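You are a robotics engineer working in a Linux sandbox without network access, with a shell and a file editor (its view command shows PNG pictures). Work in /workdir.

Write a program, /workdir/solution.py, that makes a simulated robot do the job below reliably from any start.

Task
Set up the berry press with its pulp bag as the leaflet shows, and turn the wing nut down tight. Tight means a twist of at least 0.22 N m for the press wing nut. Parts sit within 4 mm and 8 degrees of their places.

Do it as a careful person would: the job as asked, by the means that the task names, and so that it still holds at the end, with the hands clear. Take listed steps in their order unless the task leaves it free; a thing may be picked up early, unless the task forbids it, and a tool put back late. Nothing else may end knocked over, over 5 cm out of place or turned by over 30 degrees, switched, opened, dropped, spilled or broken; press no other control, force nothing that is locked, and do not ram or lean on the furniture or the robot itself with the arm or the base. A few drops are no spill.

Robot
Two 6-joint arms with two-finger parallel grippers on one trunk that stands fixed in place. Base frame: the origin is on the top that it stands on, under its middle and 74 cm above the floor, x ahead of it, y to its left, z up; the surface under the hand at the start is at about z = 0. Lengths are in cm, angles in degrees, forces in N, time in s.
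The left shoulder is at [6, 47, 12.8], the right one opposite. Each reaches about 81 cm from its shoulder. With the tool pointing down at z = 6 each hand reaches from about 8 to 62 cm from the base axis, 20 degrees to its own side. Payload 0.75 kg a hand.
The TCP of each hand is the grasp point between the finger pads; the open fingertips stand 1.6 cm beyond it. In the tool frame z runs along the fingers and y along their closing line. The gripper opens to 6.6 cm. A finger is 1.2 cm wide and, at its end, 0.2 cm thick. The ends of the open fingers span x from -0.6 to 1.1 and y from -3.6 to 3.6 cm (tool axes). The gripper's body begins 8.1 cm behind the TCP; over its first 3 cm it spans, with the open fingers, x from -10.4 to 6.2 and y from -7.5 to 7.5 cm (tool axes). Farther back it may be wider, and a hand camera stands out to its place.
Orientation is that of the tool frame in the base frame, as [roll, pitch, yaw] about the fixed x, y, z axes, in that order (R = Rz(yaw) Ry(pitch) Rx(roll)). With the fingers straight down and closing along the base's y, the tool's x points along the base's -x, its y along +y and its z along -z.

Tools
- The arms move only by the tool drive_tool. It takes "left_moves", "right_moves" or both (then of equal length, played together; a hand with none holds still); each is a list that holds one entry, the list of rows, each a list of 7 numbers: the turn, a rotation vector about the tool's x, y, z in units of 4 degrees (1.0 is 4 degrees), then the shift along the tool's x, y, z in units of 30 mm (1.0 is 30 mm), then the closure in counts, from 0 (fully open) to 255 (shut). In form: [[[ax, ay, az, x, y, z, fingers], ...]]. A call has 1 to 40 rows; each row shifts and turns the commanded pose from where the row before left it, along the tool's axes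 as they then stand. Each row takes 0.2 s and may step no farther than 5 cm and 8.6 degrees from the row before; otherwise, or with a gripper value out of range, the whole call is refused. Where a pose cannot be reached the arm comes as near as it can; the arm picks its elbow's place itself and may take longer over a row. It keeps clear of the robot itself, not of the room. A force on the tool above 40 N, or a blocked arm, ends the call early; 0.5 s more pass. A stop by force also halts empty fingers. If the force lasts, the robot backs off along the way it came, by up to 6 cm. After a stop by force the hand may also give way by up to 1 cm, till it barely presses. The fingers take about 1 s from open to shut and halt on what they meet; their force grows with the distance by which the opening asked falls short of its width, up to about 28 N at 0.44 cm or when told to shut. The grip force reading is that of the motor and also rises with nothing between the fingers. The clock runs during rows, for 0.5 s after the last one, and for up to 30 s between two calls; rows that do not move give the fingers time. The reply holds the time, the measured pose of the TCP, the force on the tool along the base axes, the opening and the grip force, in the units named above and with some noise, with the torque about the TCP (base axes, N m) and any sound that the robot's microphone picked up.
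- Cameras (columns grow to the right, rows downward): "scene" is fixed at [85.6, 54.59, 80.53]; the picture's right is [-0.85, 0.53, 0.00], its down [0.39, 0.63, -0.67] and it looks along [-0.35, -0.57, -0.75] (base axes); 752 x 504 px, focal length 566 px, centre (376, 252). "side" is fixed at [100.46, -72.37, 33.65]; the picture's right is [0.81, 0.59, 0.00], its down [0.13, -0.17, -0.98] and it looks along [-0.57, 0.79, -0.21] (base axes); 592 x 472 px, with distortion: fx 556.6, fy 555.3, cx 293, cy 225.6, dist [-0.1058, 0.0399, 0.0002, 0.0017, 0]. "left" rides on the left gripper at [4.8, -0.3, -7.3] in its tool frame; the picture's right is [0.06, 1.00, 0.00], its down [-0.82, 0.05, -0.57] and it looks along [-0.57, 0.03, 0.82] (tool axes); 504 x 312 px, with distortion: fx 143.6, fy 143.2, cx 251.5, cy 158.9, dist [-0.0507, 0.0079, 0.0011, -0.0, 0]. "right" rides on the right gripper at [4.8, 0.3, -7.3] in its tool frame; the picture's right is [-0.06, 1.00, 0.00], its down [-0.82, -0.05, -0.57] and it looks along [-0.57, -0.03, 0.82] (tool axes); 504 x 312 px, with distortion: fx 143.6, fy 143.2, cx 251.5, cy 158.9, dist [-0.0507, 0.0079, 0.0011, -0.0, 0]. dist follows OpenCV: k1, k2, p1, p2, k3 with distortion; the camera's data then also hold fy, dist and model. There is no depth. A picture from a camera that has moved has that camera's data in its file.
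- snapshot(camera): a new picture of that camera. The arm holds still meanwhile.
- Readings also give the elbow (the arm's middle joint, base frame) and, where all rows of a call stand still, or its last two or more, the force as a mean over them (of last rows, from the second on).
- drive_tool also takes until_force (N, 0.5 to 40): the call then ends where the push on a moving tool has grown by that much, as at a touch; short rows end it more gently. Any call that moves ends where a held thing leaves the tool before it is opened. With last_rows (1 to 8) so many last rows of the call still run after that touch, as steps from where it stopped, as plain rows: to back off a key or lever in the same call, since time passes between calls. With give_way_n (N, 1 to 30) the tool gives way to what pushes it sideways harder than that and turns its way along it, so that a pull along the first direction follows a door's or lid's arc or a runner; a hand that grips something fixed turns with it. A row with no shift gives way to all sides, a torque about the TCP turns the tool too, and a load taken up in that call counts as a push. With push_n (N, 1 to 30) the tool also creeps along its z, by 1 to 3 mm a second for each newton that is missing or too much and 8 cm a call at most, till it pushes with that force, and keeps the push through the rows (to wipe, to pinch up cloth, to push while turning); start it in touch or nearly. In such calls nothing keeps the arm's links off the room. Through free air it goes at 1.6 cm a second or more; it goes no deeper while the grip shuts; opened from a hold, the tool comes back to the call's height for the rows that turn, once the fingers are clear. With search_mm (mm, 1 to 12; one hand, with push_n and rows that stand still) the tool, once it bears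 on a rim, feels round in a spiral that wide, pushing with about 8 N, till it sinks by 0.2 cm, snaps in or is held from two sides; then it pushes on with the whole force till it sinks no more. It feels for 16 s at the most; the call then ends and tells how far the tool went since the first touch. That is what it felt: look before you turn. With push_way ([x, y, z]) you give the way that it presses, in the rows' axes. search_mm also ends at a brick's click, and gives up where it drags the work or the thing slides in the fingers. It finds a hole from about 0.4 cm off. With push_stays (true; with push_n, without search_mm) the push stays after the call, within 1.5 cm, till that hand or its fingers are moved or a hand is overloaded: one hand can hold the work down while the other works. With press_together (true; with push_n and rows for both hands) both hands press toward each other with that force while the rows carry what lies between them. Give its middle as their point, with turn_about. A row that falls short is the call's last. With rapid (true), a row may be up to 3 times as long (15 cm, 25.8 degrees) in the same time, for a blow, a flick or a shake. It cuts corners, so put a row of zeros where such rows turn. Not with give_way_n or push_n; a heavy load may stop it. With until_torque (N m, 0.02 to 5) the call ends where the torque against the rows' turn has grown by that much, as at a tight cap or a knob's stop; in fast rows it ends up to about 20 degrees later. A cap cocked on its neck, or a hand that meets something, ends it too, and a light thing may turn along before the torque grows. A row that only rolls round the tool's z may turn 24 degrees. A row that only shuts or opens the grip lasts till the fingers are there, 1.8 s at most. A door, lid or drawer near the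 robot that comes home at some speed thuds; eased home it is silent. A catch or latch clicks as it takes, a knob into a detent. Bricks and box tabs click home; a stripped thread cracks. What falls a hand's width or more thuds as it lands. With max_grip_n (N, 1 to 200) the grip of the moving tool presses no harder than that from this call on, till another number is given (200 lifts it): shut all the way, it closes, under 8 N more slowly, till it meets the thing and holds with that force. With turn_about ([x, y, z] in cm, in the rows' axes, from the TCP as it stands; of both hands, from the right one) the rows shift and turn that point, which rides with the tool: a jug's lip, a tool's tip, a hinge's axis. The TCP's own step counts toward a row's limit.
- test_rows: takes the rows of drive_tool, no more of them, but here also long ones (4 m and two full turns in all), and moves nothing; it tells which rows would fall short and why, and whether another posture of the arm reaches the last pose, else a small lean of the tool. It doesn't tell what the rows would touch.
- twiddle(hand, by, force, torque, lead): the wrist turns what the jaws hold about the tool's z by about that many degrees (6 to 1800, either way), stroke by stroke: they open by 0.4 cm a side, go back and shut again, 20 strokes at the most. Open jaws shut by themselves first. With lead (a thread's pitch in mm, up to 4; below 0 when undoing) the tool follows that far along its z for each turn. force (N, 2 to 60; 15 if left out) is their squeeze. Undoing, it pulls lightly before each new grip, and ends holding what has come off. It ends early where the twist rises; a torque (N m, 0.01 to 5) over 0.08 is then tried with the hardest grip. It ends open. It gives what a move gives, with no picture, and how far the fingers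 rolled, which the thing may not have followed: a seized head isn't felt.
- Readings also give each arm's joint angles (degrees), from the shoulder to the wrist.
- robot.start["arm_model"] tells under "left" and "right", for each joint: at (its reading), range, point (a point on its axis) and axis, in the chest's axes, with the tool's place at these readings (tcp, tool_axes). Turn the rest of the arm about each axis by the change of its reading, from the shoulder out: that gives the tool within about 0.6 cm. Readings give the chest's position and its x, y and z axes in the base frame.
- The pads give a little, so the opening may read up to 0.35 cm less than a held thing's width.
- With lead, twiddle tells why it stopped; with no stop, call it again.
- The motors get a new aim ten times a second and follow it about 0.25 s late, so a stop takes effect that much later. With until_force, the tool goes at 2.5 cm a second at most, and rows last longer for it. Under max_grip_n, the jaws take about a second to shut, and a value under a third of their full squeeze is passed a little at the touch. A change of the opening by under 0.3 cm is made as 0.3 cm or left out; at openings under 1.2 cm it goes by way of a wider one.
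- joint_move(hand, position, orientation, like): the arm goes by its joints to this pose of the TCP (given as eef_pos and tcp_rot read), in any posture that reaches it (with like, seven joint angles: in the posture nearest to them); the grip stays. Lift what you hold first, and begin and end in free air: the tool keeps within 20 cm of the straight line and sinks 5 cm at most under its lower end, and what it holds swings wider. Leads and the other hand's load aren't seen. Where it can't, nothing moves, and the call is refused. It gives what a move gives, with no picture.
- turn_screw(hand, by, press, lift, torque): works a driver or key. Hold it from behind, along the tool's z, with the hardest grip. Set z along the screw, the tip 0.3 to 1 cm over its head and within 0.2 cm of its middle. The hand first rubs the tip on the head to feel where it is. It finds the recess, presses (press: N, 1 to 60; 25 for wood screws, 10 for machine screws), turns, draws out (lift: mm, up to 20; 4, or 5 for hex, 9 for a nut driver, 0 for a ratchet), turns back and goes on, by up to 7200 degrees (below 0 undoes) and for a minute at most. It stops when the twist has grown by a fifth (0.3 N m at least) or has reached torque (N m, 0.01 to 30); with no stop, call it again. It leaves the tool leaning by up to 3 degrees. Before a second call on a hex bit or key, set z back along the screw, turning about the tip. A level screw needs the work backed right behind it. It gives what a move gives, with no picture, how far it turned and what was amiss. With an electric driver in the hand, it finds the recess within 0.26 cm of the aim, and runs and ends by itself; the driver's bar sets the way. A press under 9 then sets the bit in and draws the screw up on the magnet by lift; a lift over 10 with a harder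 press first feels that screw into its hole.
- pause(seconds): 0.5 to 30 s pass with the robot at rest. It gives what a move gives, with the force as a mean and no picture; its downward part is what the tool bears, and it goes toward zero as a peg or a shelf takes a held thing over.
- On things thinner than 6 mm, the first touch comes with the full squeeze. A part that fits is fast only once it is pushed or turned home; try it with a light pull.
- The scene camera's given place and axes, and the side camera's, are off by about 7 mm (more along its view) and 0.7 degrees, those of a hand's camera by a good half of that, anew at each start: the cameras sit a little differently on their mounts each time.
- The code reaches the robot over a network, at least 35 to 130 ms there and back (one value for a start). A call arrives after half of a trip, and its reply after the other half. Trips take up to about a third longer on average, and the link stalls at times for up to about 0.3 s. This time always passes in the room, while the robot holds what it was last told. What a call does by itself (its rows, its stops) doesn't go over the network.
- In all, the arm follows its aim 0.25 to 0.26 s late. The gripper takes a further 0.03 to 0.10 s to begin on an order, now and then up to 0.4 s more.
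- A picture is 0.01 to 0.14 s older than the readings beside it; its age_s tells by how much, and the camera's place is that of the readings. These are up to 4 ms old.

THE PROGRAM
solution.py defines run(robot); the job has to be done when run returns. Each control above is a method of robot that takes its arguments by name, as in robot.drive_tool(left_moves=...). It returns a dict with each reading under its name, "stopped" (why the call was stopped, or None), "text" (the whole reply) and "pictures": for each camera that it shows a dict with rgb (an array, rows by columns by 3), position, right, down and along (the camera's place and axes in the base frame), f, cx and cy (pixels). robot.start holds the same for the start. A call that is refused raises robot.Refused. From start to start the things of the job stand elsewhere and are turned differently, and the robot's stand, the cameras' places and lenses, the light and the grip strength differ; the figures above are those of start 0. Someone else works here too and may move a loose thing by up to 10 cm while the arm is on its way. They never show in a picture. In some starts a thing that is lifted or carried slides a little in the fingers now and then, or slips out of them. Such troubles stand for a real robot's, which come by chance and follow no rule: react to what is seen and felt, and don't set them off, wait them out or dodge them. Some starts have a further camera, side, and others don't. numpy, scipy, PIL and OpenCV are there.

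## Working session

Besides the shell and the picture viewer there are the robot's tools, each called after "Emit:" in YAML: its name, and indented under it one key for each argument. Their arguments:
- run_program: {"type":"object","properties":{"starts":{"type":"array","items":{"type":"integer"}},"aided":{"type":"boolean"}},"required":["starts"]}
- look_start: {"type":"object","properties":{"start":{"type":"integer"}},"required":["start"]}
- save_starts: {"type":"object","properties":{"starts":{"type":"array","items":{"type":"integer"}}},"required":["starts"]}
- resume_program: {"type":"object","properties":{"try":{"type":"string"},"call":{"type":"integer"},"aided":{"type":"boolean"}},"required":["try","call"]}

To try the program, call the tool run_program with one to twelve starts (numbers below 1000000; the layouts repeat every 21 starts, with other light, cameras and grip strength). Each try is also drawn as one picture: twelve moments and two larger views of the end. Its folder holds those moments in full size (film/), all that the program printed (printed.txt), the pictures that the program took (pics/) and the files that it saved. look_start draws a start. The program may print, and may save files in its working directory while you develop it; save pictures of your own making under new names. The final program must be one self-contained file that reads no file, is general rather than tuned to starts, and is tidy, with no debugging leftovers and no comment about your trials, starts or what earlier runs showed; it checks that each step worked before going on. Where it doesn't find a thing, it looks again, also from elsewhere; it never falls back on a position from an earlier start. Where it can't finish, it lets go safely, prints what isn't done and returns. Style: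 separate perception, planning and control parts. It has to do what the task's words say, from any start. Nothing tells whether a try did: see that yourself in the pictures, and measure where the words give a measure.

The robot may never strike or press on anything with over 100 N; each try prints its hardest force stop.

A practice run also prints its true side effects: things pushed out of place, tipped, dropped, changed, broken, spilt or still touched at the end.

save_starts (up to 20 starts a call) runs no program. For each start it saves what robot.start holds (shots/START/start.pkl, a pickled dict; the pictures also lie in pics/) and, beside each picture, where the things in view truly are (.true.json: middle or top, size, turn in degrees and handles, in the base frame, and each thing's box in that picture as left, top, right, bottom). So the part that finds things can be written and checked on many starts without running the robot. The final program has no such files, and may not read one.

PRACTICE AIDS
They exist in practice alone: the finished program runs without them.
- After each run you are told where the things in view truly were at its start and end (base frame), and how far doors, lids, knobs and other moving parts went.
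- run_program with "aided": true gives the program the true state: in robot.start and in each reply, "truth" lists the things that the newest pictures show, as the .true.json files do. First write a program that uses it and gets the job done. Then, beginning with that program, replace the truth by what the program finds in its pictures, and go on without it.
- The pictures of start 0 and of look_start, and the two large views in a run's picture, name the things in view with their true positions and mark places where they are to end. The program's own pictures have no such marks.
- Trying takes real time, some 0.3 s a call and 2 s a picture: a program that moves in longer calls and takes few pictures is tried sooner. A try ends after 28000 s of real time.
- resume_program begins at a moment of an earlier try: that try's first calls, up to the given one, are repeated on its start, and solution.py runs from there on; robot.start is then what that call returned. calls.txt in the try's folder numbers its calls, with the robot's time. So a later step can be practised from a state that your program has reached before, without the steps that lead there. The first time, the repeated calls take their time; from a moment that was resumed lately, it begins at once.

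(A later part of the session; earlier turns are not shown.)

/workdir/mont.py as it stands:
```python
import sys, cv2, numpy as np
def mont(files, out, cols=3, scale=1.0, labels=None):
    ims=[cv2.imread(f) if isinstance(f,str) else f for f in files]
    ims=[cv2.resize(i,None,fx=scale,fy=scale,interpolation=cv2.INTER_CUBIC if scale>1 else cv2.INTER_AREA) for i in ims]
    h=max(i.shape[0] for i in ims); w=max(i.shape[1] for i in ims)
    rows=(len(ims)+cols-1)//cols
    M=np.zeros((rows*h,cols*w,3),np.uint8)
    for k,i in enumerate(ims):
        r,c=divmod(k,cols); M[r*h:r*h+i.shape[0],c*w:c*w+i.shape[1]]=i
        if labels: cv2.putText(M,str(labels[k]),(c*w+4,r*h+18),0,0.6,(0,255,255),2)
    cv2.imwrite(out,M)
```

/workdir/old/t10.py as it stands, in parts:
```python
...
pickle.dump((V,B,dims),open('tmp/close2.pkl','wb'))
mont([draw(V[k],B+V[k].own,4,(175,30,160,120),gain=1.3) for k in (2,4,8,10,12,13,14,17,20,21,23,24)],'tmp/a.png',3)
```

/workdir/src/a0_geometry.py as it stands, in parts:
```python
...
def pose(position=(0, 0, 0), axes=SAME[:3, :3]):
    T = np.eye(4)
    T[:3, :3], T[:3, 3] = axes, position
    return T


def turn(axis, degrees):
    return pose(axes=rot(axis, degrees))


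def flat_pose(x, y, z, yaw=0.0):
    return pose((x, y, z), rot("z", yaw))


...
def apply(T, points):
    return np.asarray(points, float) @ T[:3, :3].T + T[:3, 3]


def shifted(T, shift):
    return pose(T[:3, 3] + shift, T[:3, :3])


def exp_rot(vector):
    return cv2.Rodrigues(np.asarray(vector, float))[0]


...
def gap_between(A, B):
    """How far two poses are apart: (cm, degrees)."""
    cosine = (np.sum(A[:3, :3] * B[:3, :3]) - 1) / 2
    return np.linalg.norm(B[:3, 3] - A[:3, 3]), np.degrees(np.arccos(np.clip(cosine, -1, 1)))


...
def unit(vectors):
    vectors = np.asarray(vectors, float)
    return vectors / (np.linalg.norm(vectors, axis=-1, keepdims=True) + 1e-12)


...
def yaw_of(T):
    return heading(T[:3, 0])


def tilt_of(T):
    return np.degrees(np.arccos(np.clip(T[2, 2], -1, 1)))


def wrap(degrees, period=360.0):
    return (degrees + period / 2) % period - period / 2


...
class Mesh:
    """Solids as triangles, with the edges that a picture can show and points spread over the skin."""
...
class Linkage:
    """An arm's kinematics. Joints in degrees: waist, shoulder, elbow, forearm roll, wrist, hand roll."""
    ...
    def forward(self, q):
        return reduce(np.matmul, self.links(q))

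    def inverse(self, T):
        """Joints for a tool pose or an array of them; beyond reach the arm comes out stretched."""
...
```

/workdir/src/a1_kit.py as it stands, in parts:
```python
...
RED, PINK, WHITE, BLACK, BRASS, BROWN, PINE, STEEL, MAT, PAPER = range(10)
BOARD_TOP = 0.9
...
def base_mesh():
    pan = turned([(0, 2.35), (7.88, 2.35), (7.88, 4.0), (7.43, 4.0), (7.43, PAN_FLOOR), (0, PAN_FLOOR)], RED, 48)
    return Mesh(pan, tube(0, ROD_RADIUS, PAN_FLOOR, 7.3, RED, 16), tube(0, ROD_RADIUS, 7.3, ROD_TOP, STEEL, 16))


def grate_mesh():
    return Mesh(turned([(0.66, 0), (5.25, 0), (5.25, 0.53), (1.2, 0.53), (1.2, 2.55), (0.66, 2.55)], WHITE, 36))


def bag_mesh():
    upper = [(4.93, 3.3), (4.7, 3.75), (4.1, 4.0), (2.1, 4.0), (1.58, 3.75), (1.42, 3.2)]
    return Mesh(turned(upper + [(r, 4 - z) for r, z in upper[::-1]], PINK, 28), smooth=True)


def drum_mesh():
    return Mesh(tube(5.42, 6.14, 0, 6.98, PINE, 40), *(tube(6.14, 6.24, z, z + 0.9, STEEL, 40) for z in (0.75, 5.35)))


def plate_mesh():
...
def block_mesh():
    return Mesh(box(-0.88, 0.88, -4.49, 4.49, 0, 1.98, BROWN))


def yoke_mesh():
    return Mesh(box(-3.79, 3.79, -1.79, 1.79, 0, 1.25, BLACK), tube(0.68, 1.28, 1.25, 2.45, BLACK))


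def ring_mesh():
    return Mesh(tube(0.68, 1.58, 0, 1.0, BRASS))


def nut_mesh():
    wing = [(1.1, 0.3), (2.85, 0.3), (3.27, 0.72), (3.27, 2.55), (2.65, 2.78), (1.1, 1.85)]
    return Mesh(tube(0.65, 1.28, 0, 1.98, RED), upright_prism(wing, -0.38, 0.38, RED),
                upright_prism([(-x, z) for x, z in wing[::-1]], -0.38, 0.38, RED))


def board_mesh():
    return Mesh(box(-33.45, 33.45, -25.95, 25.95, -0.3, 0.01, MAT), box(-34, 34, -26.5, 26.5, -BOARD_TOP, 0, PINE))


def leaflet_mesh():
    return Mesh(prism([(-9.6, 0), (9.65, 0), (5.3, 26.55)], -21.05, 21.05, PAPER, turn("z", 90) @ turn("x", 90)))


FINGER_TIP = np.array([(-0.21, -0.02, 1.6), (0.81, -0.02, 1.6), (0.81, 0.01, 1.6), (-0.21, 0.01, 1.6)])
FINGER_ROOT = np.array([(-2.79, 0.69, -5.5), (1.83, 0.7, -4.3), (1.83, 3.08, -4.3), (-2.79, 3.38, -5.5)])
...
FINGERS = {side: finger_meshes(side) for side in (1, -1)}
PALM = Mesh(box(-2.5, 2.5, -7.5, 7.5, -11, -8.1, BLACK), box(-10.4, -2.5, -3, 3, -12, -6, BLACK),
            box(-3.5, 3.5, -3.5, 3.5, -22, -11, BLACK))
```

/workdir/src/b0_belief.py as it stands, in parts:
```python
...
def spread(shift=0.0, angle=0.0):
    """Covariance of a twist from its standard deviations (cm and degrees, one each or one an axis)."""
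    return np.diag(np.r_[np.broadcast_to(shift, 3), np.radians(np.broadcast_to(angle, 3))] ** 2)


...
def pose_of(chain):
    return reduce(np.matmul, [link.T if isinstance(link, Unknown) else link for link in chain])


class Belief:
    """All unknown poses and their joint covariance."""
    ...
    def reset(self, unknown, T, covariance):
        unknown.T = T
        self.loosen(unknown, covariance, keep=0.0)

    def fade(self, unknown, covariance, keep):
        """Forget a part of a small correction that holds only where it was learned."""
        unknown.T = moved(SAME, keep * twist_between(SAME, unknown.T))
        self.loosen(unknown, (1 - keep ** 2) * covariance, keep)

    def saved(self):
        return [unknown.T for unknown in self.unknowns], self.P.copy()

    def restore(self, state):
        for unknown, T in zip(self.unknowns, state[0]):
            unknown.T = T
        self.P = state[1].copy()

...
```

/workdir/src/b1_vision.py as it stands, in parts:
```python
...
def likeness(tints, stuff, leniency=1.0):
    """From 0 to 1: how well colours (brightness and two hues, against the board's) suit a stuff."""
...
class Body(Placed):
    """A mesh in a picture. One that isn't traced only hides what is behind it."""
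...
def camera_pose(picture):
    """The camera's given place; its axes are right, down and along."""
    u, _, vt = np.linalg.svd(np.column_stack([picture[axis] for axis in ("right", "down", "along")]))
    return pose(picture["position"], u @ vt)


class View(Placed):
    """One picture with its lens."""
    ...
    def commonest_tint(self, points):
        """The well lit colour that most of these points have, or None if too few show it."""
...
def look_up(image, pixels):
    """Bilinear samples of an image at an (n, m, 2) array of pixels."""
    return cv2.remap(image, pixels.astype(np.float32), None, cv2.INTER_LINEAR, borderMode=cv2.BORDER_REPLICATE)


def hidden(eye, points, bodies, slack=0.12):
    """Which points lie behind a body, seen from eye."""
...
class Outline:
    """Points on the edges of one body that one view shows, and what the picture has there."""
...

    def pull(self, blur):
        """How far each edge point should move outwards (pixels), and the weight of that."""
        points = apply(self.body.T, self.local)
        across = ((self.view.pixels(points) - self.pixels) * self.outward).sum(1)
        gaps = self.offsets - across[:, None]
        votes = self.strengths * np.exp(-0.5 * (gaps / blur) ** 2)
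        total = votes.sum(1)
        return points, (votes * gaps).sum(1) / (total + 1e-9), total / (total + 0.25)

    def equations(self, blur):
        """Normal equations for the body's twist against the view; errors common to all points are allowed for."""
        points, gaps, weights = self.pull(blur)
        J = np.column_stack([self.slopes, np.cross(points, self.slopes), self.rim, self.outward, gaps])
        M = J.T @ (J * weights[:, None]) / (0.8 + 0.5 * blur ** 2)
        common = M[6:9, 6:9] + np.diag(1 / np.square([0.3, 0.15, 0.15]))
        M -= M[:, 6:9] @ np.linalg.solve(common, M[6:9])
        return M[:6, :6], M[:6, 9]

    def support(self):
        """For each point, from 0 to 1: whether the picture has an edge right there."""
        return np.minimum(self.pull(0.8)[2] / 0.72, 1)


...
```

```bash
cd /workdir && python - <<'E'
s=open('src/a1_kit.py').read()
s=s.replace('''FINGER_TIP =''','''# period: the turn about z after which a part looks the same (0: it is round).
# rests: the ways it can lie on the table, upright first.
Kind = namedtuple("Kind", "name mesh period rests")
SIDEWAYS, OVERTURNED = turn("x", 90), turn("x", 180)
BOARD = Kind("board", board_mesh(), 180, [SAME])
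LEAFLET = Kind("leaflet", leaflet_mesh(), 360, [SAME])
BASE = Kind("base", base_mesh(), 0, [SAME])
GRATE = Kind("grate", grate_mesh(), 0, [SAME])
BAG = Kind("bag", bag_mesh(), 0, [SAME])
DRUM = Kind("drum", drum_mesh(), 0, [SAME])
PLATE = Kind("plate", plate_mesh(), 360, [SAME])
BLOCK = Kind("block", block_mesh(), 180, [SAME])
YOKE = Kind("yoke", yoke_mesh(), 180, [SAME, SIDEWAYS])
RING = Kind("ring", ring_mesh(), 0, [SAME, SIDEWAYS])
NUT = Kind("nut", nut_mesh(), 180, [SAME, SIDEWAYS, turn("y", 15) @ SIDEWAYS, turn("y", -15) @ SIDEWAYS])

FINGER_TIP =''')
s+='''FOREARM = Mesh(box(-3, 30, -3, 3, -3, 3, BLACK))
UPPER_ARM = Mesh(box(-3, 3, -3.5, 3.5, -3, 33, BLACK))
'''
open('src/a1_kit.py','w').write(s)
E
cat > src/b2_search.py <<'E'


# =============================================================================
# Perception: finding things that may be anywhere on the table
# =============================================================================

CELL = 0.5
TABLE_GRID = np.stack(np.meshgrid(np.arange(-10, 95, CELL), np.arange(-65, 65, CELL), [0.0], indexing="ij"), -1)[:, :, 0]


def from_above(view, image, height):
    """An image of the view, laid out on the table's grid at some height."""
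    pixels = view.pixels(TABLE_GRID + height * UP)
    return look_up(image, pixels) * view.inside(pixels).astype(np.float32)


def unexplained(view, bodies):
    """An image that is 0 where these bodies are and 1 elsewhere."""
    mask = np.ones(view.rgb.shape[:2], np.uint8)
    for body in bodies:
        points = apply(body.T, body.mesh.points)
        ahead = (points - view.T[:3, 3]) @ view.T[:3, 2] > 0.5
        pixels = np.clip(view.pixels(points), -9999, 9999).round().astype(np.int32)
        for face in body.mesh.faces[ahead[body.mesh.faces].all(1)]:
            cv2.fillConvexPoly(mask, pixels[face], 0)
    return mask.astype(np.float32)


def guess_board(view):
    """The board's pose: a rectangle with its own colour inside the edge and wood outside."""
    mat, wood = (from_above(view, likeness(view.tints, stuff, 1.3), BOARD_TOP) for stuff in (MAT, PINE))
    offsets = np.stack(np.meshgrid(*[np.arange(-46, 46.1, CELL)] * 2, indexing="ij"), -1)
    guesses = []
    for yaw in range(0, 180, 2):
        beyond = (np.abs(offsets @ rot("z", yaw)[:2, :2]) - BOARD.mesh.half[:2] + 0.55).max(-1)
        kernel = (-np.sign(beyond) * (np.abs(beyond) < 2)).astype(np.float32)
        score = cv2.filter2D(mat - wood, -1, kernel, borderType=cv2.BORDER_CONSTANT)
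        guesses.append((score.max(), *TABLE_GRID.reshape(-1, 3)[score.argmax(), :2], BOARD_TOP, yaw))
    return flat_pose(*max(guesses)[1:])


def past_edge(board, points):
    """How far points lie outside the board (negative on it), and the way out."""
    local = apply(inv(board), points)[..., :2]
    beyond = np.abs(local) - BOARD.mesh.half[:2]
    return beyond.max(-1), (np.sign(local) * (beyond == beyond.max(-1, keepdims=True))) @ board[:3, :2].T


def at_rest(mesh, T, board):
    """The pose in which a thing comes to lie: on the board, on the table or tipped over the board's edge."""
    centre = apply(T, mesh.centre)
    beyond, way_out = past_edge(board, centre)
    if mesh is BASE.mesh:
        return shifted(T, (BOARD_TOP * (beyond < 0) - T[2, 3]) * UP)
    poses = []
    for tip in range(0, 31, 2) if 0 < beyond < mesh.radius else [0]:
        tipped = pose(centre, exp_rot(np.radians(tip) * np.cross(UP, way_out))) @ shifted(T, -centre)
        points = apply(tipped, np.vstack([mesh.points, mesh.skin]))
        poses.append(shifted(tipped, (BOARD_TOP * (past_edge(board, points)[0] < 0) - points[:, 2]).max() * UP))
    return min(poses, key=lambda T: apply(T, mesh.centre)[2])


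def peaks(score, apart, count):
    """The table cells with the highest scores, some way apart."""
    score, found = score.copy(), []
    while len(found) < count and score.max() > 0.1:
        found.append(TABLE_GRID.reshape(-1, 3)[score.argmax()])
        score[np.linalg.norm(TABLE_GRID - found[-1], axis=-1) < apart] = 0
    return found


def template(view, mesh, T):
    """Pixels on a mesh with their shares of it, and pixels just outside it."""
    points = apply(T, mesh.skin)
    shares = (unit(view.T[:3, 3] - points) * (mesh.normals[mesh.skin_faces] @ T[:3, :3].T)).sum(1)
    hull = cv2.convexHull(view.pixels(apply(T, mesh.points)).astype(np.float32))[:, 0]
    sides = np.roll(hull, -1, 0) - hull
    total = np.r_[0, np.cumsum(np.linalg.norm(sides, axis=1))]
    marks = (np.arange(48) + 0.5) / 48 * total[-1]
    k = np.searchsorted(total, marks) - 1
    around = hull[k] + (marks - total[k])[:, None] * unit(sides[k])
    return view.pixels(points[shares > 0]), shares[shares > 0], around + unit(sides[k])[:, ::-1] * [2.5, -2.5]


def guess_poses(view, kind, others, board, count):
    """The likeliest poses of a part by colour: its own inside its outline, and not around it."""
    mesh, free = kind.mesh, unexplained(view, others)
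    colour = np.max([likeness(view.tints, stuff) for stuff in set(mesh.stuff) - {STEEL}], 0)
    layers = cv2.merge([colour * free, free])
    height = BOARD_TOP + np.median(mesh.skin[:, 2])
    plan, size = from_above(view, layers[..., 0], height), np.sort(mesh.half)[:2].mean() / CELL
    plan = cv2.GaussianBlur(plan, (0, 0), 0.7 * size) - 0.7 * cv2.GaussianBlur(plan, (0, 0), 2 * size)
    steps = np.linspace(-1, 1, 13) * (0.5 + 0.45 * min(mesh.radius, 12))
    shifts = np.array([(x, y, 0) for x in steps for y in steps])
    guesses = []
    for spot in peaks(plan, 0.6 * mesh.radius, 2 * count):
        for rest in kind.rests:
            tries = []
            for yaw in range(0, (kind.period or 1) if rest is SAME else 360, 12):
                axes = rot("z", yaw + yaw_of(board)) @ rest[:3, :3]
                T = at_rest(mesh, pose(spot - axes @ mesh.centre, axes), board)
                inside, shares, around = template(view, mesh, T)
                middle = apply(T, mesh.centre)
                slide = (view.pixels(middle + shifts) - view.pixels(middle))[:, None]
                on, off = shares @ look_up(layers, inside + slide) / shares.sum(), look_up(layers, around + slide).mean(1)
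                score = on[:, 0] / (0.4 + 0.6 * on[:, 1]) - 0.7 * off[:, 0]
                tries.append((score.max(), shifted(T, shifts[score.argmax()])))
            scores = np.array([score for score, _ in tries])
            guesses += itertools.compress(tries, (scores >= np.roll(scores, 1)) & (scores >= np.roll(scores, -1)))
    chosen = []
    for score, T in sorted(guesses, key=lambda guess: -guess[0]):
        if score > 0.1 and len(chosen) < count and all(np.greater(gap_between(T, C), (1.2, 20)).any() for C in chosen):
            chosen.append(T)
    return chosen
E
cat > src/b3_world.py <<'E'


# =============================================================================
# Perception: what is believed about the arms, the cameras and the things
# =============================================================================

COARSE, MEDIUM, FINE = (8, 5, 3, 2, 1.2, 0.8), (4, 2.5, 1.4, 0.8), (2, 1.3, 0.8)
SEEN = 0.55


class Hand:
    """Where an arm truly is: its joint readings, with learned errors of its joints, tool and camera."""

    DRIFT = spread(0.07, 0.15)

    def __init__(self, side, start, belief):
        self.side, self.belief = side, belief
        self.linkage = Linkage(np.round(np.add(start["chest position"], start["arm_model"][side]["point"][1]), 1))
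        self.errors = [belief.add(SAME, spread(0.04, 0.08 + 0.9 * np.eye(3)[axis])) for axis in (2, 1, 1, 0, 1)]
        self.errors.append(belief.add(SAME, spread(0.25, (0.8, 0.8, 2.0))))
        self.drift = belief.add(SAME, self.DRIFT)
        self.read = self.read_pose(start)
        self.mount = belief.add(inv(self.read) @ camera_pose(start["pictures"][side]), spread(0.33, 0.4))
        self.take(start)

    def read_pose(self, reply):
        axes = Rotation.from_euler("xyz", reply[self.side + "_tcp_rot"], degrees=True).as_matrix()
        return pose(reply[self.side + "_eef_pos"], axes)

    def take(self, reply):
        travel = np.dot(gap_between(self.read, self.read_pose(reply)), (1, 0.3))
        self.belief.fade(self.drift, self.DRIFT, np.exp(-(travel + min(3 * travel, 1)) / 15))
        self.read, self.width = self.read_pose(reply), reply[self.side + "_gripper_width"]
        self.q = self.linkage.inverse(self.read)

    def chain(self, q=None):
        links = self.linkage.links(self.q if q is None else q)
        return [link for pair in zip(links, self.errors) for link in pair] + [self.drift]

    def tool(self, q=None):
        return pose_of(self.chain(q))

    def joints_for(self, T):
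        """The joint readings at which the tool truly is at T."""
        q = self.linkage.inverse(T)
        for _ in range(3):
            q = self.linkage.inverse(T @ inv(self.tool(q)) @ self.linkage.forward(q))
        return q

    def bodies(self, trace_fingers=False):
        chain = self.chain()
        bodies = [Body(UPPER_ARM, [pose_of(chain[:4])], False), Body(FOREARM, [pose_of(chain[:6])], False),
                  Body(PALM, [pose_of(chain)], False)]
        for side, (wedge, knuckle) in FINGERS.items():
            finger = chain + [pose((0, side * self.width / 2, 0))]
            bodies += [Body(wedge, finger, trace_fingers, self), Body(knuckle, finger, False)]
        return bodies


class Thing:
    """A thing of the job. Its place is in the base frame, or in the tool's frame while a hand holds it."""

    def __init__(self, kind, belief):
        self.kind, self.mesh = kind, kind.mesh
        self.place = belief.add(SAME, spread())
        self.holder, self.known = None, False

    def chain(self):
        return (self.holder.chain() if self.holder else []) + [self.place]

    @property
    def T(self):
        return pose_of(self.chain())


def matches_of(outlines, least=14):
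    """For each owner that shows enough of itself: the share of its edges that the pictures bear out."""
    support = {}
    for outline in outlines:
        support.setdefault(outline.body.owner, []).extend(outline.support())
    return {owner: np.mean(values) for owner, values in support.items() if len(values) >= least}


class World:
    def __init__(self, robot):
        self.robot, self.belief = robot, Belief()
        self.hands = {side: Hand(side, robot.start, self.belief) for side in ("left", "right")}
        self.stands = {name: self.belief.add(camera_pose(picture), spread(0.9, 0.8))
                       for name, picture in robot.start["pictures"].items() if name not in self.hands}
        self.things = [Thing(kind, self.belief) for kind in
                       (BOARD, BASE, LEAFLET, BAG, GRATE, DRUM, NUT, RING, PLATE, PLATE, BLOCK, BLOCK, YOKE)]
        self.board, self.base, self.leaflet = self.things[:3]
        self.balance = {}

    def all(self, kind):
        return [thing for thing in self.things if thing.kind is kind]

    def take(self, reply):
        for hand in self.hands.values():
            hand.take(reply)

    def view(self, camera):
        """A new picture, its colours set against the board's."""
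        hand = self.hands.get(camera)
        picture = self.robot.snapshot(camera=camera)["pictures"][camera]
        view = View(picture, hand.chain() + [hand.mount] if hand else [self.stands[camera]])
        points = TABLE_GRID[::4, ::4].reshape(-1, 3) + BOARD_TOP * UP
        if self.board.known:
            points = points[past_edge(self.board.T, points)[0] < -1.5]
            points = points[~hidden(view.T[:3, 3], points, self.bodies(()))]
        else:
            points = points[(np.abs(points[:, :2] - (45, 0)) < (15, 30)).all(1)]
        tint = view.commonest_tint(points)
        if tint is not None:
            self.balance.setdefault(camera, []).append(tint)
        tints = self.balance.get(camera, [np.array([np.percentile(view.tints[..., 0], 80), 0, 0])])
        view.tints -= np.r_[tints[-1][0], np.median(tints, 0)[1:]].astype(np.float32)
        return view

    def bodies(self, traced):
        """Everything known as bodies, of which those of the given things and hands are traced."""
        bodies = [Body(thing.mesh, thing.chain(), thing in traced, thing) for thing in self.things if thing.known]
        return bodies + [body for hand in self.hands.values() for body in hand.bodies(hand in traced)]

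    def match(self, views, traced, blurs):
        return matches_of(fit(self.belief, views, self.bodies(traced), blurs))

    def update(self, views, blurs=FINE, traced=None):
        """Learn from pictures, leaving out things that aren't where they should be. Returns the matches."""
        traced = self.things if traced is None else traced
        before = self.belief.saved()
        matches = self.match(views, traced, blurs)
        doubted = [owner for owner, match in matches.items() if match < SEEN - 0.1]
        if doubted:
            self.belief.restore(before)
            matches.update(self.match(views, [owner for owner in traced if owner not in doubted], blurs))
        return matches

    def look(self, *cameras, blurs=FINE):
        return self.update([self.view(camera) for camera in cameras], blurs)

    def put(self, thing, T, covariance, holder=None):
        thing.holder, thing.known = holder, True
        self.belief.reset(thing.place, T, covariance)

    def put_on_table(self, thing, T, shift, yaw):
        on_edge = -1 < past_edge(self.board.T, apply(T, thing.mesh.centre))[0] < thing.mesh.radius
        height, tilt = (0.3, 6.0) if on_edge or tilt_of(T) > 45 else (0.02, 0.2)
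        self.put(thing, T, spread((shift, shift, height), (tilt, tilt, yaw if thing.kind.period or tilt > 1 else 0)))

    def choose(self, thing, views, setups, blurs):
        """Fit a thing after each of some setups of the belief, and keep the one that matches best."""
        before, results = self.belief.saved(), []
        for setup in setups:
            setup()
            outlines = fit(self.belief, views, self.bodies([thing]), blurs)
            results.append((matches_of(outlines).get(thing, 0), self.belief.saved()))
            self.belief.restore(before)
        match, state = max(results, key=lambda result: result[0], default=(0, before))
        self.belief.restore(state if match >= SEEN else before)
        return match

    def find_board(self, view):
        T = guess_board(view)
        setup = [lambda: self.put(self.board, T, spread((1.5, 1.5, 0), (0, 0, 2)))]
        self.board.known = self.choose(self.board, [view], setup, COARSE) >= SEEN
        return self.board.known

    def find(self, thing, view):
        """Search a whole picture for a thing that lies on the table."""
        thing.holder, thing.known = None, False
        others = [body for body in self.bodies(()) if body.owner is not self.board]
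        guesses = guess_poses(view, thing.kind, others, self.board.T, 6)
        setups = [lambda T=T: self.put_on_table(thing, T, 0.2 * thing.mesh.radius, 12) for T in guesses]
        self.last = self.choose(thing, [view], setups, COARSE if thing is self.leaflet else MEDIUM)
        thing.known = self.last >= SEEN
        return thing.known
E
cat > dev.py <<'E'
import json,glob,pickle,os,time,sys
from mont import mont
for f in sorted(glob.glob('/workdir/src/*.py')): exec(compile(open(f).read(),f,'exec'))
np.set_printoptions(precision=2,suppress=True,linewidth=190,legacy='1.25')
NAMES={'berry press base':'base','drain grate':'grate','berry pulp bag':'bag','slatted press drum':'drum','half-round press plate':'plate','press block':'block','press yoke':'yoke','thrust ring':'ring','press wing nut':'nut','leaflet':'leaflet','project board':'board'}
def draw(view,bodies,scale=3,crop=None,col=(0,255,0),gain=1):
    im=cv2.resize(cv2.convertScaleAbs(view.rgb[:,:,::-1],alpha=gain),None,fx=scale,fy=scale,interpolation=cv2.INTER_CUBIC)
    for b in bodies:
        if not b.traced: continue
        o=Outline(view,b,bodies,spacing=max(1,5/scale),most=2000)
        for p in np.round((o.pixels+0.5)*scale-0.5).astype(int): im[p[1]:p[1]+1+(scale>2),p[0]:p[0]+1+(scale>2)]=col
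    if crop is not None:
        x,y,w,h=[int(v*scale) for v in crop]; x=max(0,min(x,im.shape[1]-w)); y=max(0,min(y,im.shape[0]-h)); im=im[y:y+h,x:x+w]
    return im
def around(view,p,w,h=None):
    p=view.pixels(np.asarray(p,float)); h=h or w; return (p[0]-w/2,p[1]-h/2,w,h)
def loadlog(run): return pickle.load(open(sorted(glob.glob(f'/workdir/runs/{run}/log.pkl') or glob.glob(f'/workdir/runs/{run}*/log.pkl'))[0],'rb'))
def pic(p):
    p=dict(p); p['rgb']=cv2.imdecode(p['rgb'],cv2.IMREAD_COLOR); return p
class Still:
    def __init__(s,n): s.start=pickle.load(open(f'shots/{n}/start.pkl','rb')); s.truth=json.load(open(f'shots/{n}/pics/000_scene.true.json'))['things']
    def snapshot(s,camera): return s.start
def error(thing,truth):
    c=apply(thing.T,thing.mesh.centre); ts=[t for t in truth if NAMES[t['name']]==thing.kind.name]
    if not ts: return None
    t=min(ts,key=lambda t:np.linalg.norm(c-t['centre'])); d=c-t['centre']
    if thing.kind is BASE: d[2]=thing.T[2,3]-.9
    return np.r_[d,wrap(yaw_of(thing.T)-t['yaw'],thing.kind.period) if thing.kind.period else 0,tilt_of(thing.T)-t['tilt']]
E
cat > t1.py <<'E'
from dev import *
cam=sys.argv[1]; ims=[]
for n in eval(sys.argv[2]):
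    r=Still(n); w=World(r); t0=time.time(); v=w.view(cam)
    if not w.find_board(v): print(n,'no board'); continue
    v=w.view(cam); s=''; e0=error(w.board,r.truth)
    for t in w.things[1:]:
        ok=w.find(t,v); e=error(t,r.truth); s+=f' {t.kind.name[:3]} {w.last:.2f}'
        if not ok: s+='(MISS)'
        elif e is not None and (np.abs(e)>[2,2,1,8,12]).any(): s+=f'(WRONG {np.round(e).astype(int)})'
    print(n,f'{time.time()-t0:.1f}s',np.round(e0[[0,1,3]],1),s,flush=True)
    ims.append(draw(v,w.bodies(w.things),2,around(v,w.base.T[:3,3],480,380)))
mont(ims[:4],'tmp/a.png',2)
E
export OMP_NUM_THREADS=1 OPENBLAS_NUM_THREADS=1; python t1.py scene "range(8)"
```

```text
0 5.5s [-0.6 -0.2  0.2]  bas 0.95 lea 0.78(WRONG [57 25 -1  1  5]) bag 0.96 gra 0.95 dru 0.48(MISS) nut 0.79(WRONG [-55 -70   0 -35  80]) rin 0.96 pla 0.97 pla 0.97 blo 0.92 blo 0.90(WRONG [-11 -50   0  56   0]) yok 0.64(WRONG [-23 -10   0  -8  91])
1 5.5s [ 0.8 -0.3 -0.4]  bas 0.95 lea 0.78 bag 0.89 gra 0.97 dru 0.92 nut 0.94 rin 0.98 pla 0.97 pla 0.94 blo 0.99 blo 0.98 yok 0.90
2 5.3s [ 0.   0.8 -0.8]  bas 0.94 lea 0.83 bag 0.90 gra 0.94 dru 0.88 nut 0.96 rin 0.76(WRONG [ 28 -49   0   0  89]) pla 0.98 pla 0.94 blo 0.96 blo 0.93 yok 0.98
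3 5.3s [0.6 0.7 0.4]  bas 0.96 lea 0.89 bag 0.94 gra 0.96 dru 0.92 nut 0.96 rin 0.92(WRONG [  1   0  -1   0 -15]) pla 0.97 pla 0.97 blo 0.99 blo 0.96 yok 0.95
4 5.0s [-0.3  0.3 -0.4]  bas 0.96 lea 0.74 bag 0.92 gra 0.97 dru 0.40(MISS) nut 0.94 rin 0.98 pla 0.99 pla 0.98 blo 1.00 blo 0.99 yok 0.95
5 5.7s [0.6 1.  0.5]  bas 0.96 lea 0.56(WRONG [ -14   -6    0 -109    5]) bag 0.93 gra 0.94 dru 0.92 nut 0.97 rin 0.94(WRONG [ 2  0  1  0 90]) pla 0.99 pla 0.98 blo 1.00 blo 0.99 yok 0.92
6 4.5s [ 1.1 -0.7 -0.2]  bas 0.95 lea 0.87 bag 0.95 gra 0.91 dru 0.91 nut 0.98 rin 0.95 pla 0.98 pla 0.96 blo 0.98 blo 0.95 yok 0.94
7 5.3s [-0.1  0.   0.4]  bas 0.91 lea 0.85 bag 0.97(WRONG [ 0 -1 -1  0  7]) gra 0.93 dru 0.91 nut 0.92 rin 0.99 pla 0.96 pla 0.94 blo 0.98 blo 0.94 yok 0.95
```

```bash
cd /workdir && cat > ed.py <<'E'
import glob,re
def _find(t):
    fs=[f for f in sorted(glob.glob('/workdir/src/*.py')) if t in open(f).read()]
    assert len(fs)==1,(len(fs),t)
    return fs[0]
def sub(a,b,n=1):
    f=_find(a); s=open(f).read(); assert n==0 or s.count(a)==n,(s.count(a),a); open(f,'w').write(s.replace(a,b))
def fn(head,text):
    """replace the def/class that starts with head (with its indentation) by text"""
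    f=_find('\n'+head); s=open(f).read(); assert s.count('\n'+head)==1,head
    i=s.index('\n'+head)+1; ind=len(head)-len(head.lstrip()); lines=s[i:].split('\n'); k=1
    while k<len(lines) and (not lines[k].strip() or len(lines[k])-len(lines[k].lstrip())>ind): k+=1
    while not lines[k-1].strip(): k-=1
    text=text.strip('\n'); rest='\n'.join(lines[k:])
    open(f,'w').write(s[:i]+(text+'\n'+rest if text else rest.lstrip('\n')))
def before(head,text):
    f=_find('\n'+head); s=open(f).read(); assert s.count('\n'+head)==1,head
    i=s.index('\n'+head)+1; open(f,'w').write(s[:i]+text.strip('\n')+('\n\n' if head[0]==' ' else '\n\n\n')+s[i:])
E
python - <<'E'
from ed import *
before('def past_edge','''
def guess_leaflet(view, board):
    """The pose of the leaflet, which faces away from the robot: paper inside its face's edges and none outside."""
    paper = cv2.GaussianBlur(likeness(view.tints, PAPER) * np.exp(np.minimum(view.tints[..., 0], 0))
                             - likeness(view.tints, MAT), (0, 0), 2)
    corners = LEAFLET.mesh.points[[0, 3, 5, 2]]
    sides = np.roll(corners, -1, 0) - corners
    edge = (corners + np.linspace(0.04, 0.96, 10)[:, None, None] * sides).reshape(-1, 3)
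    inwards = np.tile(unit(np.roll(sides, -1, 0)), (10, 1))
    spots = apply(board, [(x, y, 0) for x in range(-16, 17) for y in range(-5, 32)])
    guesses = []
    for yaw in yaw_of(board) + np.arange(-30, 31, 3):
        inner, outer = (view.pixels(spots[:, None] + (edge + way * inwards) @ rot("z", yaw).T) for way in (1.3, -1.3))
        score = ((look_up(paper, inner) - look_up(paper, outer)) * view.inside(outer)).sum(1)
        guesses.append((score.max(), *spots[score.argmax()], yaw))
    return flat_pose(*max(guesses)[1:])
''')
sub('''    steps = np.linspace(-1, 1, 13) * (0.5 + 0.45 * min(mesh.radius, 12))''','''    plan *= past_edge(board, TABLE_GRID)[0] < 16
    steps = np.linspace(-1, 1, 13) * (0.5 + 0.45 * mesh.radius)''')
sub("score.max() > 0.1:","score.max() > 0.03:")
fn('    def pull','''
    def votes(self, blur):
        """The edge points, how far outside each one the steps lie (pixels), and how much each step counts."""
        points = apply(self.body.T, self.local)
        gaps = self.offsets - ((self.view.pixels(points) - self.pixels) * self.outward).sum(1)[:, None]
        return points, gaps, self.strengths * np.exp(-0.5 * (gaps / blur) ** 2)
''')
sub('''        points, gaps, weights = self.pull(blur)
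''','''        points, gaps, votes = self.votes(blur)
        total = votes.sum(1)
        gaps, weights = (votes * gaps).sum(1) / (total + 1e-9), total / (total + 0.25)
''')
sub("np.minimum(self.pull(0.8)[2] / 0.72, 1)","self.votes(1.0)[2].max(1)")
sub('''        guesses = guess_poses(view, thing.kind, others, self.board.T, 6)
''','''        if thing is self.leaflet:
            guesses = [guess_leaflet(view, self.board.T)]
        else:
            guesses = guess_poses(view, thing.kind, others, self.board.T, 6)
''')
sub("COARSE if thing is self.leaflet else MEDIUM","MEDIUM")
sub("matches_of(outlines).get(thing, 0), self","matches_of(outlines).get(thing, 0) - 0.06 * (tilt_of(thing.T) > 45), self")
sub("SEEN = 0.55","SEEN = 0.4")
E
export OMP_NUM_THREADS=1 OPENBLAS_NUM_THREADS=1; (python t1.py scene "range(20,40)" > tmp/o2.txt &) ; python t1.py scene "range(20)"; sleep 6; cat tmp/o2.txt
```

```text
0 5.2s [-0.6 -0.2  0.2]  bas 0.81 lea 0.70 bag 0.71 gra 0.80 dru 0.63 nut 0.63 rin 0.80 pla 0.77 pla 0.76 blo 0.73 blo 0.68 yok 0.25(MISS)
1 4.4s [ 0.8 -0.3 -0.4]  bas 0.77 lea 0.53 bag 0.61 gra 0.76 dru 0.62 nut 0.72 rin 0.73 pla 0.76 pla 0.71 blo 0.84 blo 0.80 yok 0.64
2 4.8s [ 0.   0.8 -0.8]  bas 0.78 lea 0.64 bag 0.60 gra 0.74 dru 0.62 nut 0.73 rin 0.72 pla 0.79 pla 0.67 blo 0.75 blo 0.71 yok 0.84
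3 5.1s [0.6 0.7 0.4]  bas 0.82 lea 0.76 bag 0.68 gra 0.81 dru 0.65 nut 0.77 rin 0.72 pla 0.84 pla 0.79 blo 0.78 blo 0.75 yok 0.76
4 4.5s [-0.3  0.3 -0.4]  bas 0.78 lea 0.55 bag 0.69 gra 0.81 dru 0.12(MISS) nut 0.78 rin 0.78 pla 0.82 pla 0.78 blo 0.85 blo 0.85 yok 0.74
5 5.4s [0.6 1.  0.5]  bas 0.78 lea 0.52 bag 0.65 gra 0.79 dru 0.10(MISS) nut 0.81 rin 0.64(WRONG [ 1  0  1  0 91]) pla 0.79 pla 0.77 blo 0.82 blo 0.81 yok 0.65
6 4.6s [ 1.1 -0.7 -0.2]  bas 0.80 lea 0.67 bag 0.72 gra 0.71 dru 0.65 nut 0.80 rin 0.81 pla 0.81 pla 0.76 blo 0.77 blo 0.74 yok 0.79
7 6.1s [-0.1  0.   0.4]  bas 0.77 lea 0.69 bag 0.71 gra 0.75 dru 0.62 nut 0.62 rin 0.81 pla 0.75 pla 0.71 blo 0.78 blo 0.74 yok 0.74
8 no board
9 5.1s [-0.4 -0.9 -0.2]  bas 0.81 lea 0.68 bag 0.64(WRONG [ 0 -2 -1  0 -2]) gra 0.70 dru 0.60 nut 0.52 rin 0.44(WRONG [ 24 -59   0   0  90]) pla 0.78 pla 0.74 blo 0.81 blo 0.75 yok 0.68
10 5.5s [-0.1  0.4 -0.8]  bas 0.80 lea 0.61 bag 0.68 gra 0.80 dru 0.61 nut 0.68 rin 0.73 pla 0.79 pla 0.77 blo 0.87 blo 0.85 yok 0.74
11 5.4s [-0.2 -0.5  1.3]  bas 0.82 lea 0.56 bag 0.73 gra 0.82 dru 0.65 nut 0.85 rin 0.57(WRONG [ 0 -1  1  0 91]) pla 0.82 pla 0.81 blo 0.86 blo 0.82 yok 0.76
12 5.8s [ 0.1 -0.3 -0.5]  bas 0.73 lea 0.50 bag 0.58 gra 0.72 dru 0.60 nut 0.78 rin 0.75 pla 0.74 pla 0.63 blo 0.75 blo 0.74 yok 0.26(MISS)
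13 5.5s [-0.4 -1.   0.7]  bas 0.72 lea 0.46 bag 0.69 gra 0.76 dru 0.62 nut 0.66 rin 0.73 pla 0.73 pla 0.69 blo 0.80 blo 0.77 yok 0.65
14 5.9s [-0.4 -0.4  0.1]  bas 0.76 lea 0.59 bag 0.50 gra 0.71 dru 0.63 nut 0.72 rin 0.73 pla 0.77 pla 0.76 blo 0.67 blo 0.51(WRONG [-1 -3  0 -1  0]) yok 0.79
15 4.6s [ 0.5 -0.6  0.4]  bas 0.79 lea 0.59 bag 0.61 gra 0.75 dru 0.63 nut 0.77 rin 0.81 pla 0.79 pla 0.77 blo 0.74 blo 0.71 yok 0.77
16 5.8s [1.4 0.4 1.1]  bas 0.83 lea 0.69 bag 0.68 gra 0.75 dru 0.67 nut 0.76 rin 0.81 pla 0.83 pla 0.78 blo 0.79 blo 0.76 yok 0.33(MISS)
17 5.3s [-0.2  0.6 -0.2]  bas 0.81 lea 0.58 bag 0.66 gra 0.82 dru 0.66 nut 0.78 rin 0.80 pla 0.81 pla 0.80 blo 0.87 blo 0.86 yok 0.72
18 5.4s [-0.4  0.7  0.3]  bas 0.79 lea 0.66 bag 0.67 gra 0.83 dru 0.64 nut 0.73 rin 0.75 pla 0.77 pla 0.74 blo 0.85 blo 0.80 yok 0.76
19 5.6s [-0.4 -0.1  0.1]  bas 0.82 lea 0.67 bag 0.71 gra 0.77 dru 0.63 nut 0.75 rin 0.34(MISS) pla 0.82 pla 0.82 blo 0.85 blo 0.75 yok 0.81
20 5.4s [ 0.8 -0.9  1. ]  bas 0.84 lea 0.69 bag 0.65 gra 0.68 dru 0.62 nut 0.86 rin 0.82 pla 0.82 pla 0.80 blo 0.86 blo 0.71 yok 0.75
21 5.1s [ 0.2 -1.3  0.4]  bas 0.81 lea 0.53 bag 0.76 gra 0.85 dru 0.63 nut 0.70 rin 0.73 pla 0.78 pla 0.76 blo 0.87 blo 0.83 yok 0.69
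22 4.4s [-1.3  0.3 -1. ]  bas 0.82 lea 0.66 bag 0.64 gra 0.71 dru 0.17(MISS) nut 0.79 rin 0.80 pla 0.79 pla 0.71 blo 0.77 blo 0.72 yok 0.77
23 5.0s [ 0.4  0.  -1.3]  bas 0.79 lea 0.69 bag 0.81 gra 0.83 dru 0.63 nut 0.71 rin 0.82 pla 0.79 pla 0.76 blo 0.73 blo 0.69 yok 0.78
24 5.7s [ 0.2  0.3 -0.2]  bas 0.74 lea 0.69 bag 0.59 gra 0.79 dru 0.60 nut 0.68(WRONG [-1  0  0 -8 12]) rin 0.70 pla 0.78 pla 0.74 blo 0.71 blo 0.70 yok 0.77
25 5.1s [ 0.1 -1.3  0.1]  bas 0.78 lea 0.42 bag 0.73 gra 0.81 dru 0.64 nut 0.74 rin 0.57(WRONG [ 0 -2  1  0 89]) pla 0.81 pla 0.75 blo 0.86 blo 0.84 yok 0.66
26 5.4s [ 0.6  0.5 -0.3]  bas 0.81 lea 0.66 bag 0.76 gra 0.77 dru 0.64 nut 0.80 rin 0.84 pla 0.82 pla 0.81 blo 0.78 blo 0.77 yok 0.73
27 4.9s [-0.7 -0.9 -0.5]  bas 0.79 lea 0.75 bag 0.80 gra 0.78 dru 0.10(MISS) nut 0.78 rin 0.74 pla 0.80 pla 0.78 blo 0.74 blo 0.71 yok 0.81
28 5.2s [-0.2 -0.4 -0.9]  bas 0.80 lea 0.66 bag 0.81 gra 0.81 dru 0.18(MISS) nut 0.58 rin 0.75 pla 0.75 pla 0.72 blo 0.74 blo 0.75 yok 0.75
29 5.1s [-0.4 -0.5  0.3]  bas 0.77 lea 0.66 bag 0.59 gra 0.77 dru 0.09(MISS) nut 0.71 rin 0.79 pla 0.72 pla 0.71 blo 0.70 blo 0.69 yok 0.76
30 5.0s [ 1.2 -0.7 -0.1]  bas 0.80 lea 0.73 bag 0.73 gra 0.82 dru 0.18(MISS) nut 0.80 rin 0.82 pla 0.77 pla 0.76 blo 0.74 blo 0.60 yok 0.63
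31 5.6s [ 0.7 -1.9 -0.4]  bas 0.70 lea 0.60 bag 0.63 gra 0.74 dru 0.28(MISS) nut 0.72 rin 0.82 pla 0.75 pla 0.74 blo 0.64 blo 0.63 yok 0.77
32 4.7s [ 0.3  0.4 -1.3]  bas 0.70 lea 0.63 bag 0.67 gra 0.76 dru 0.09(MISS) nut 0.77 rin 0.74 pla 0.75 pla 0.73 blo 0.69 blo 0.62 yok 0.74
33 5.2s [1.3 0.7 0.4]  bas 0.79 lea 0.61 bag 0.56 gra 0.81 dru 0.60 nut 0.75 rin 0.79 pla 0.76 pla 0.66 blo 0.78 blo 0.75 yok 0.26(MISS)
34 5.5s [-0.3 -0.5 -0.1]  bas 0.79 lea 0.54 bag 0.74 gra 0.83 dru 0.10(MISS) nut 0.77 rin 0.76 pla 0.82 pla 0.78 blo 0.86 blo 0.84 yok 0.79
35 5.9s [-0.4  0.6  0.3]  bas 0.80 lea 0.67 bag 0.58 gra 0.72 dru 0.64 nut 0.77 rin 0.42(WRONG [ 28 -30   0   0  87]) pla 0.78 pla 0.78 blo 0.78 blo 0.73 yok 0.34(MISS)
36 5.6s [-0.1  0.3  0.7]  bas 0.74 lea 0.58 bag 0.64 gra 0.75 dru 0.62 nut 0.60(WRONG [-1  0  0 -2 16]) rin 0.50(WRONG [ 0 -1  1  0 81]) pla 0.73 pla 0.67 blo 0.80 blo 0.68 yok 0.65
37 4.9s [-0.5 -1.2  0.4]  bas 0.86 lea 0.74 bag 0.82(WRONG [-1 -3 -1  0  2]) gra 0.71(WRONG [-1 -2  0  0  0]) dru 0.11(MISS) nut 0.71(WRONG [-1 -2  0  2 15]) rin 0.30(MISS) pla 0.81(WRONG [ 0 -2  0  0  0]) pla 0.79(WRONG [ 0 -2  0  1  0]) blo 0.81(WRONG [ 0 -2  0 -1 -1]) blo 0.78(WRONG [ 0 -2  0  1  0]) yok 0.28(MISS)
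38 5.4s [ 1.2  1.2 -0.9]  bas 0.78 lea 0.72 bag 0.73 gra 0.79 dru 0.13(MISS) nut 0.82 rin 0.75 pla 0.80 pla 0.79 blo 0.80 blo 0.71 yok 0.73
39 no board
```

```bash
cd /workdir && export OMP_NUM_THREADS=1 OPENBLAS_NUM_THREADS=1; cat > t2.py <<'E'
from dev import *
ims=[]
for n in (8,39):
    r=Still(n); w=World(r); v=w.view('scene'); T=guess_board(v); print(T[:3,3],yaw_of(T),r.truth[-1],w.balance)
    ims.append(cv2.resize((255*np.dstack([from_above(v,likeness(v.tints,s,1.3),.9) for s in (MAT,PAPER,PINE)])).astype(np.uint8),(390,315)))
for n in (5,9,11,19,25,35,36,37):
    r=Still(n); w=World(r); v=w.view('scene'); b=[t for t in r.truth if 'ring' in t['name']][0]['box']; x,y=(b[0]+b[2])//2,(b[1]+b[3])//2
    im=v.rgb[y-20:y+20,x-20:x+20,::-1].astype(np.uint8); l=(likeness(v.tints,BRASS)[y-20:y+20,x-20:x+20]*255).astype(np.uint8)
    ims.append(cv2.resize(np.hstack([im,cv2.merge([l]*3)]),(390,195),interpolation=cv2.INTER_NEAREST))
mont(ims,'tmp/a.png',4)
E
python t2.py
```

```text
[35.  -2.5  0.9] 86.0 {'name': 'project board', 'centre': [35.2, -2.6, 0.5], 'size': [68.0, 53.0, 0.9], 'yaw': 85.0, 'tilt': 0, 'foot_top_z': [0.0, 0.9], 'box': [80, 160, 475, 420]} {'scene': [array([5.1 , 0.  , 0.02], dtype=float32)]}
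[34.5  5.5  0.9] 94.0 {'name': 'project board', 'centre': [37.7, 3.8, 0.5], 'size': [68.0, 53.0, 0.9], 'yaw': 93.0, 'tilt': 0, 'foot_top_z': [0.0, 0.9], 'box': [70, 175, 486, 425]} {'scene': [array([ 5.25, -0.  ,  0.01], dtype=float32)]}
```

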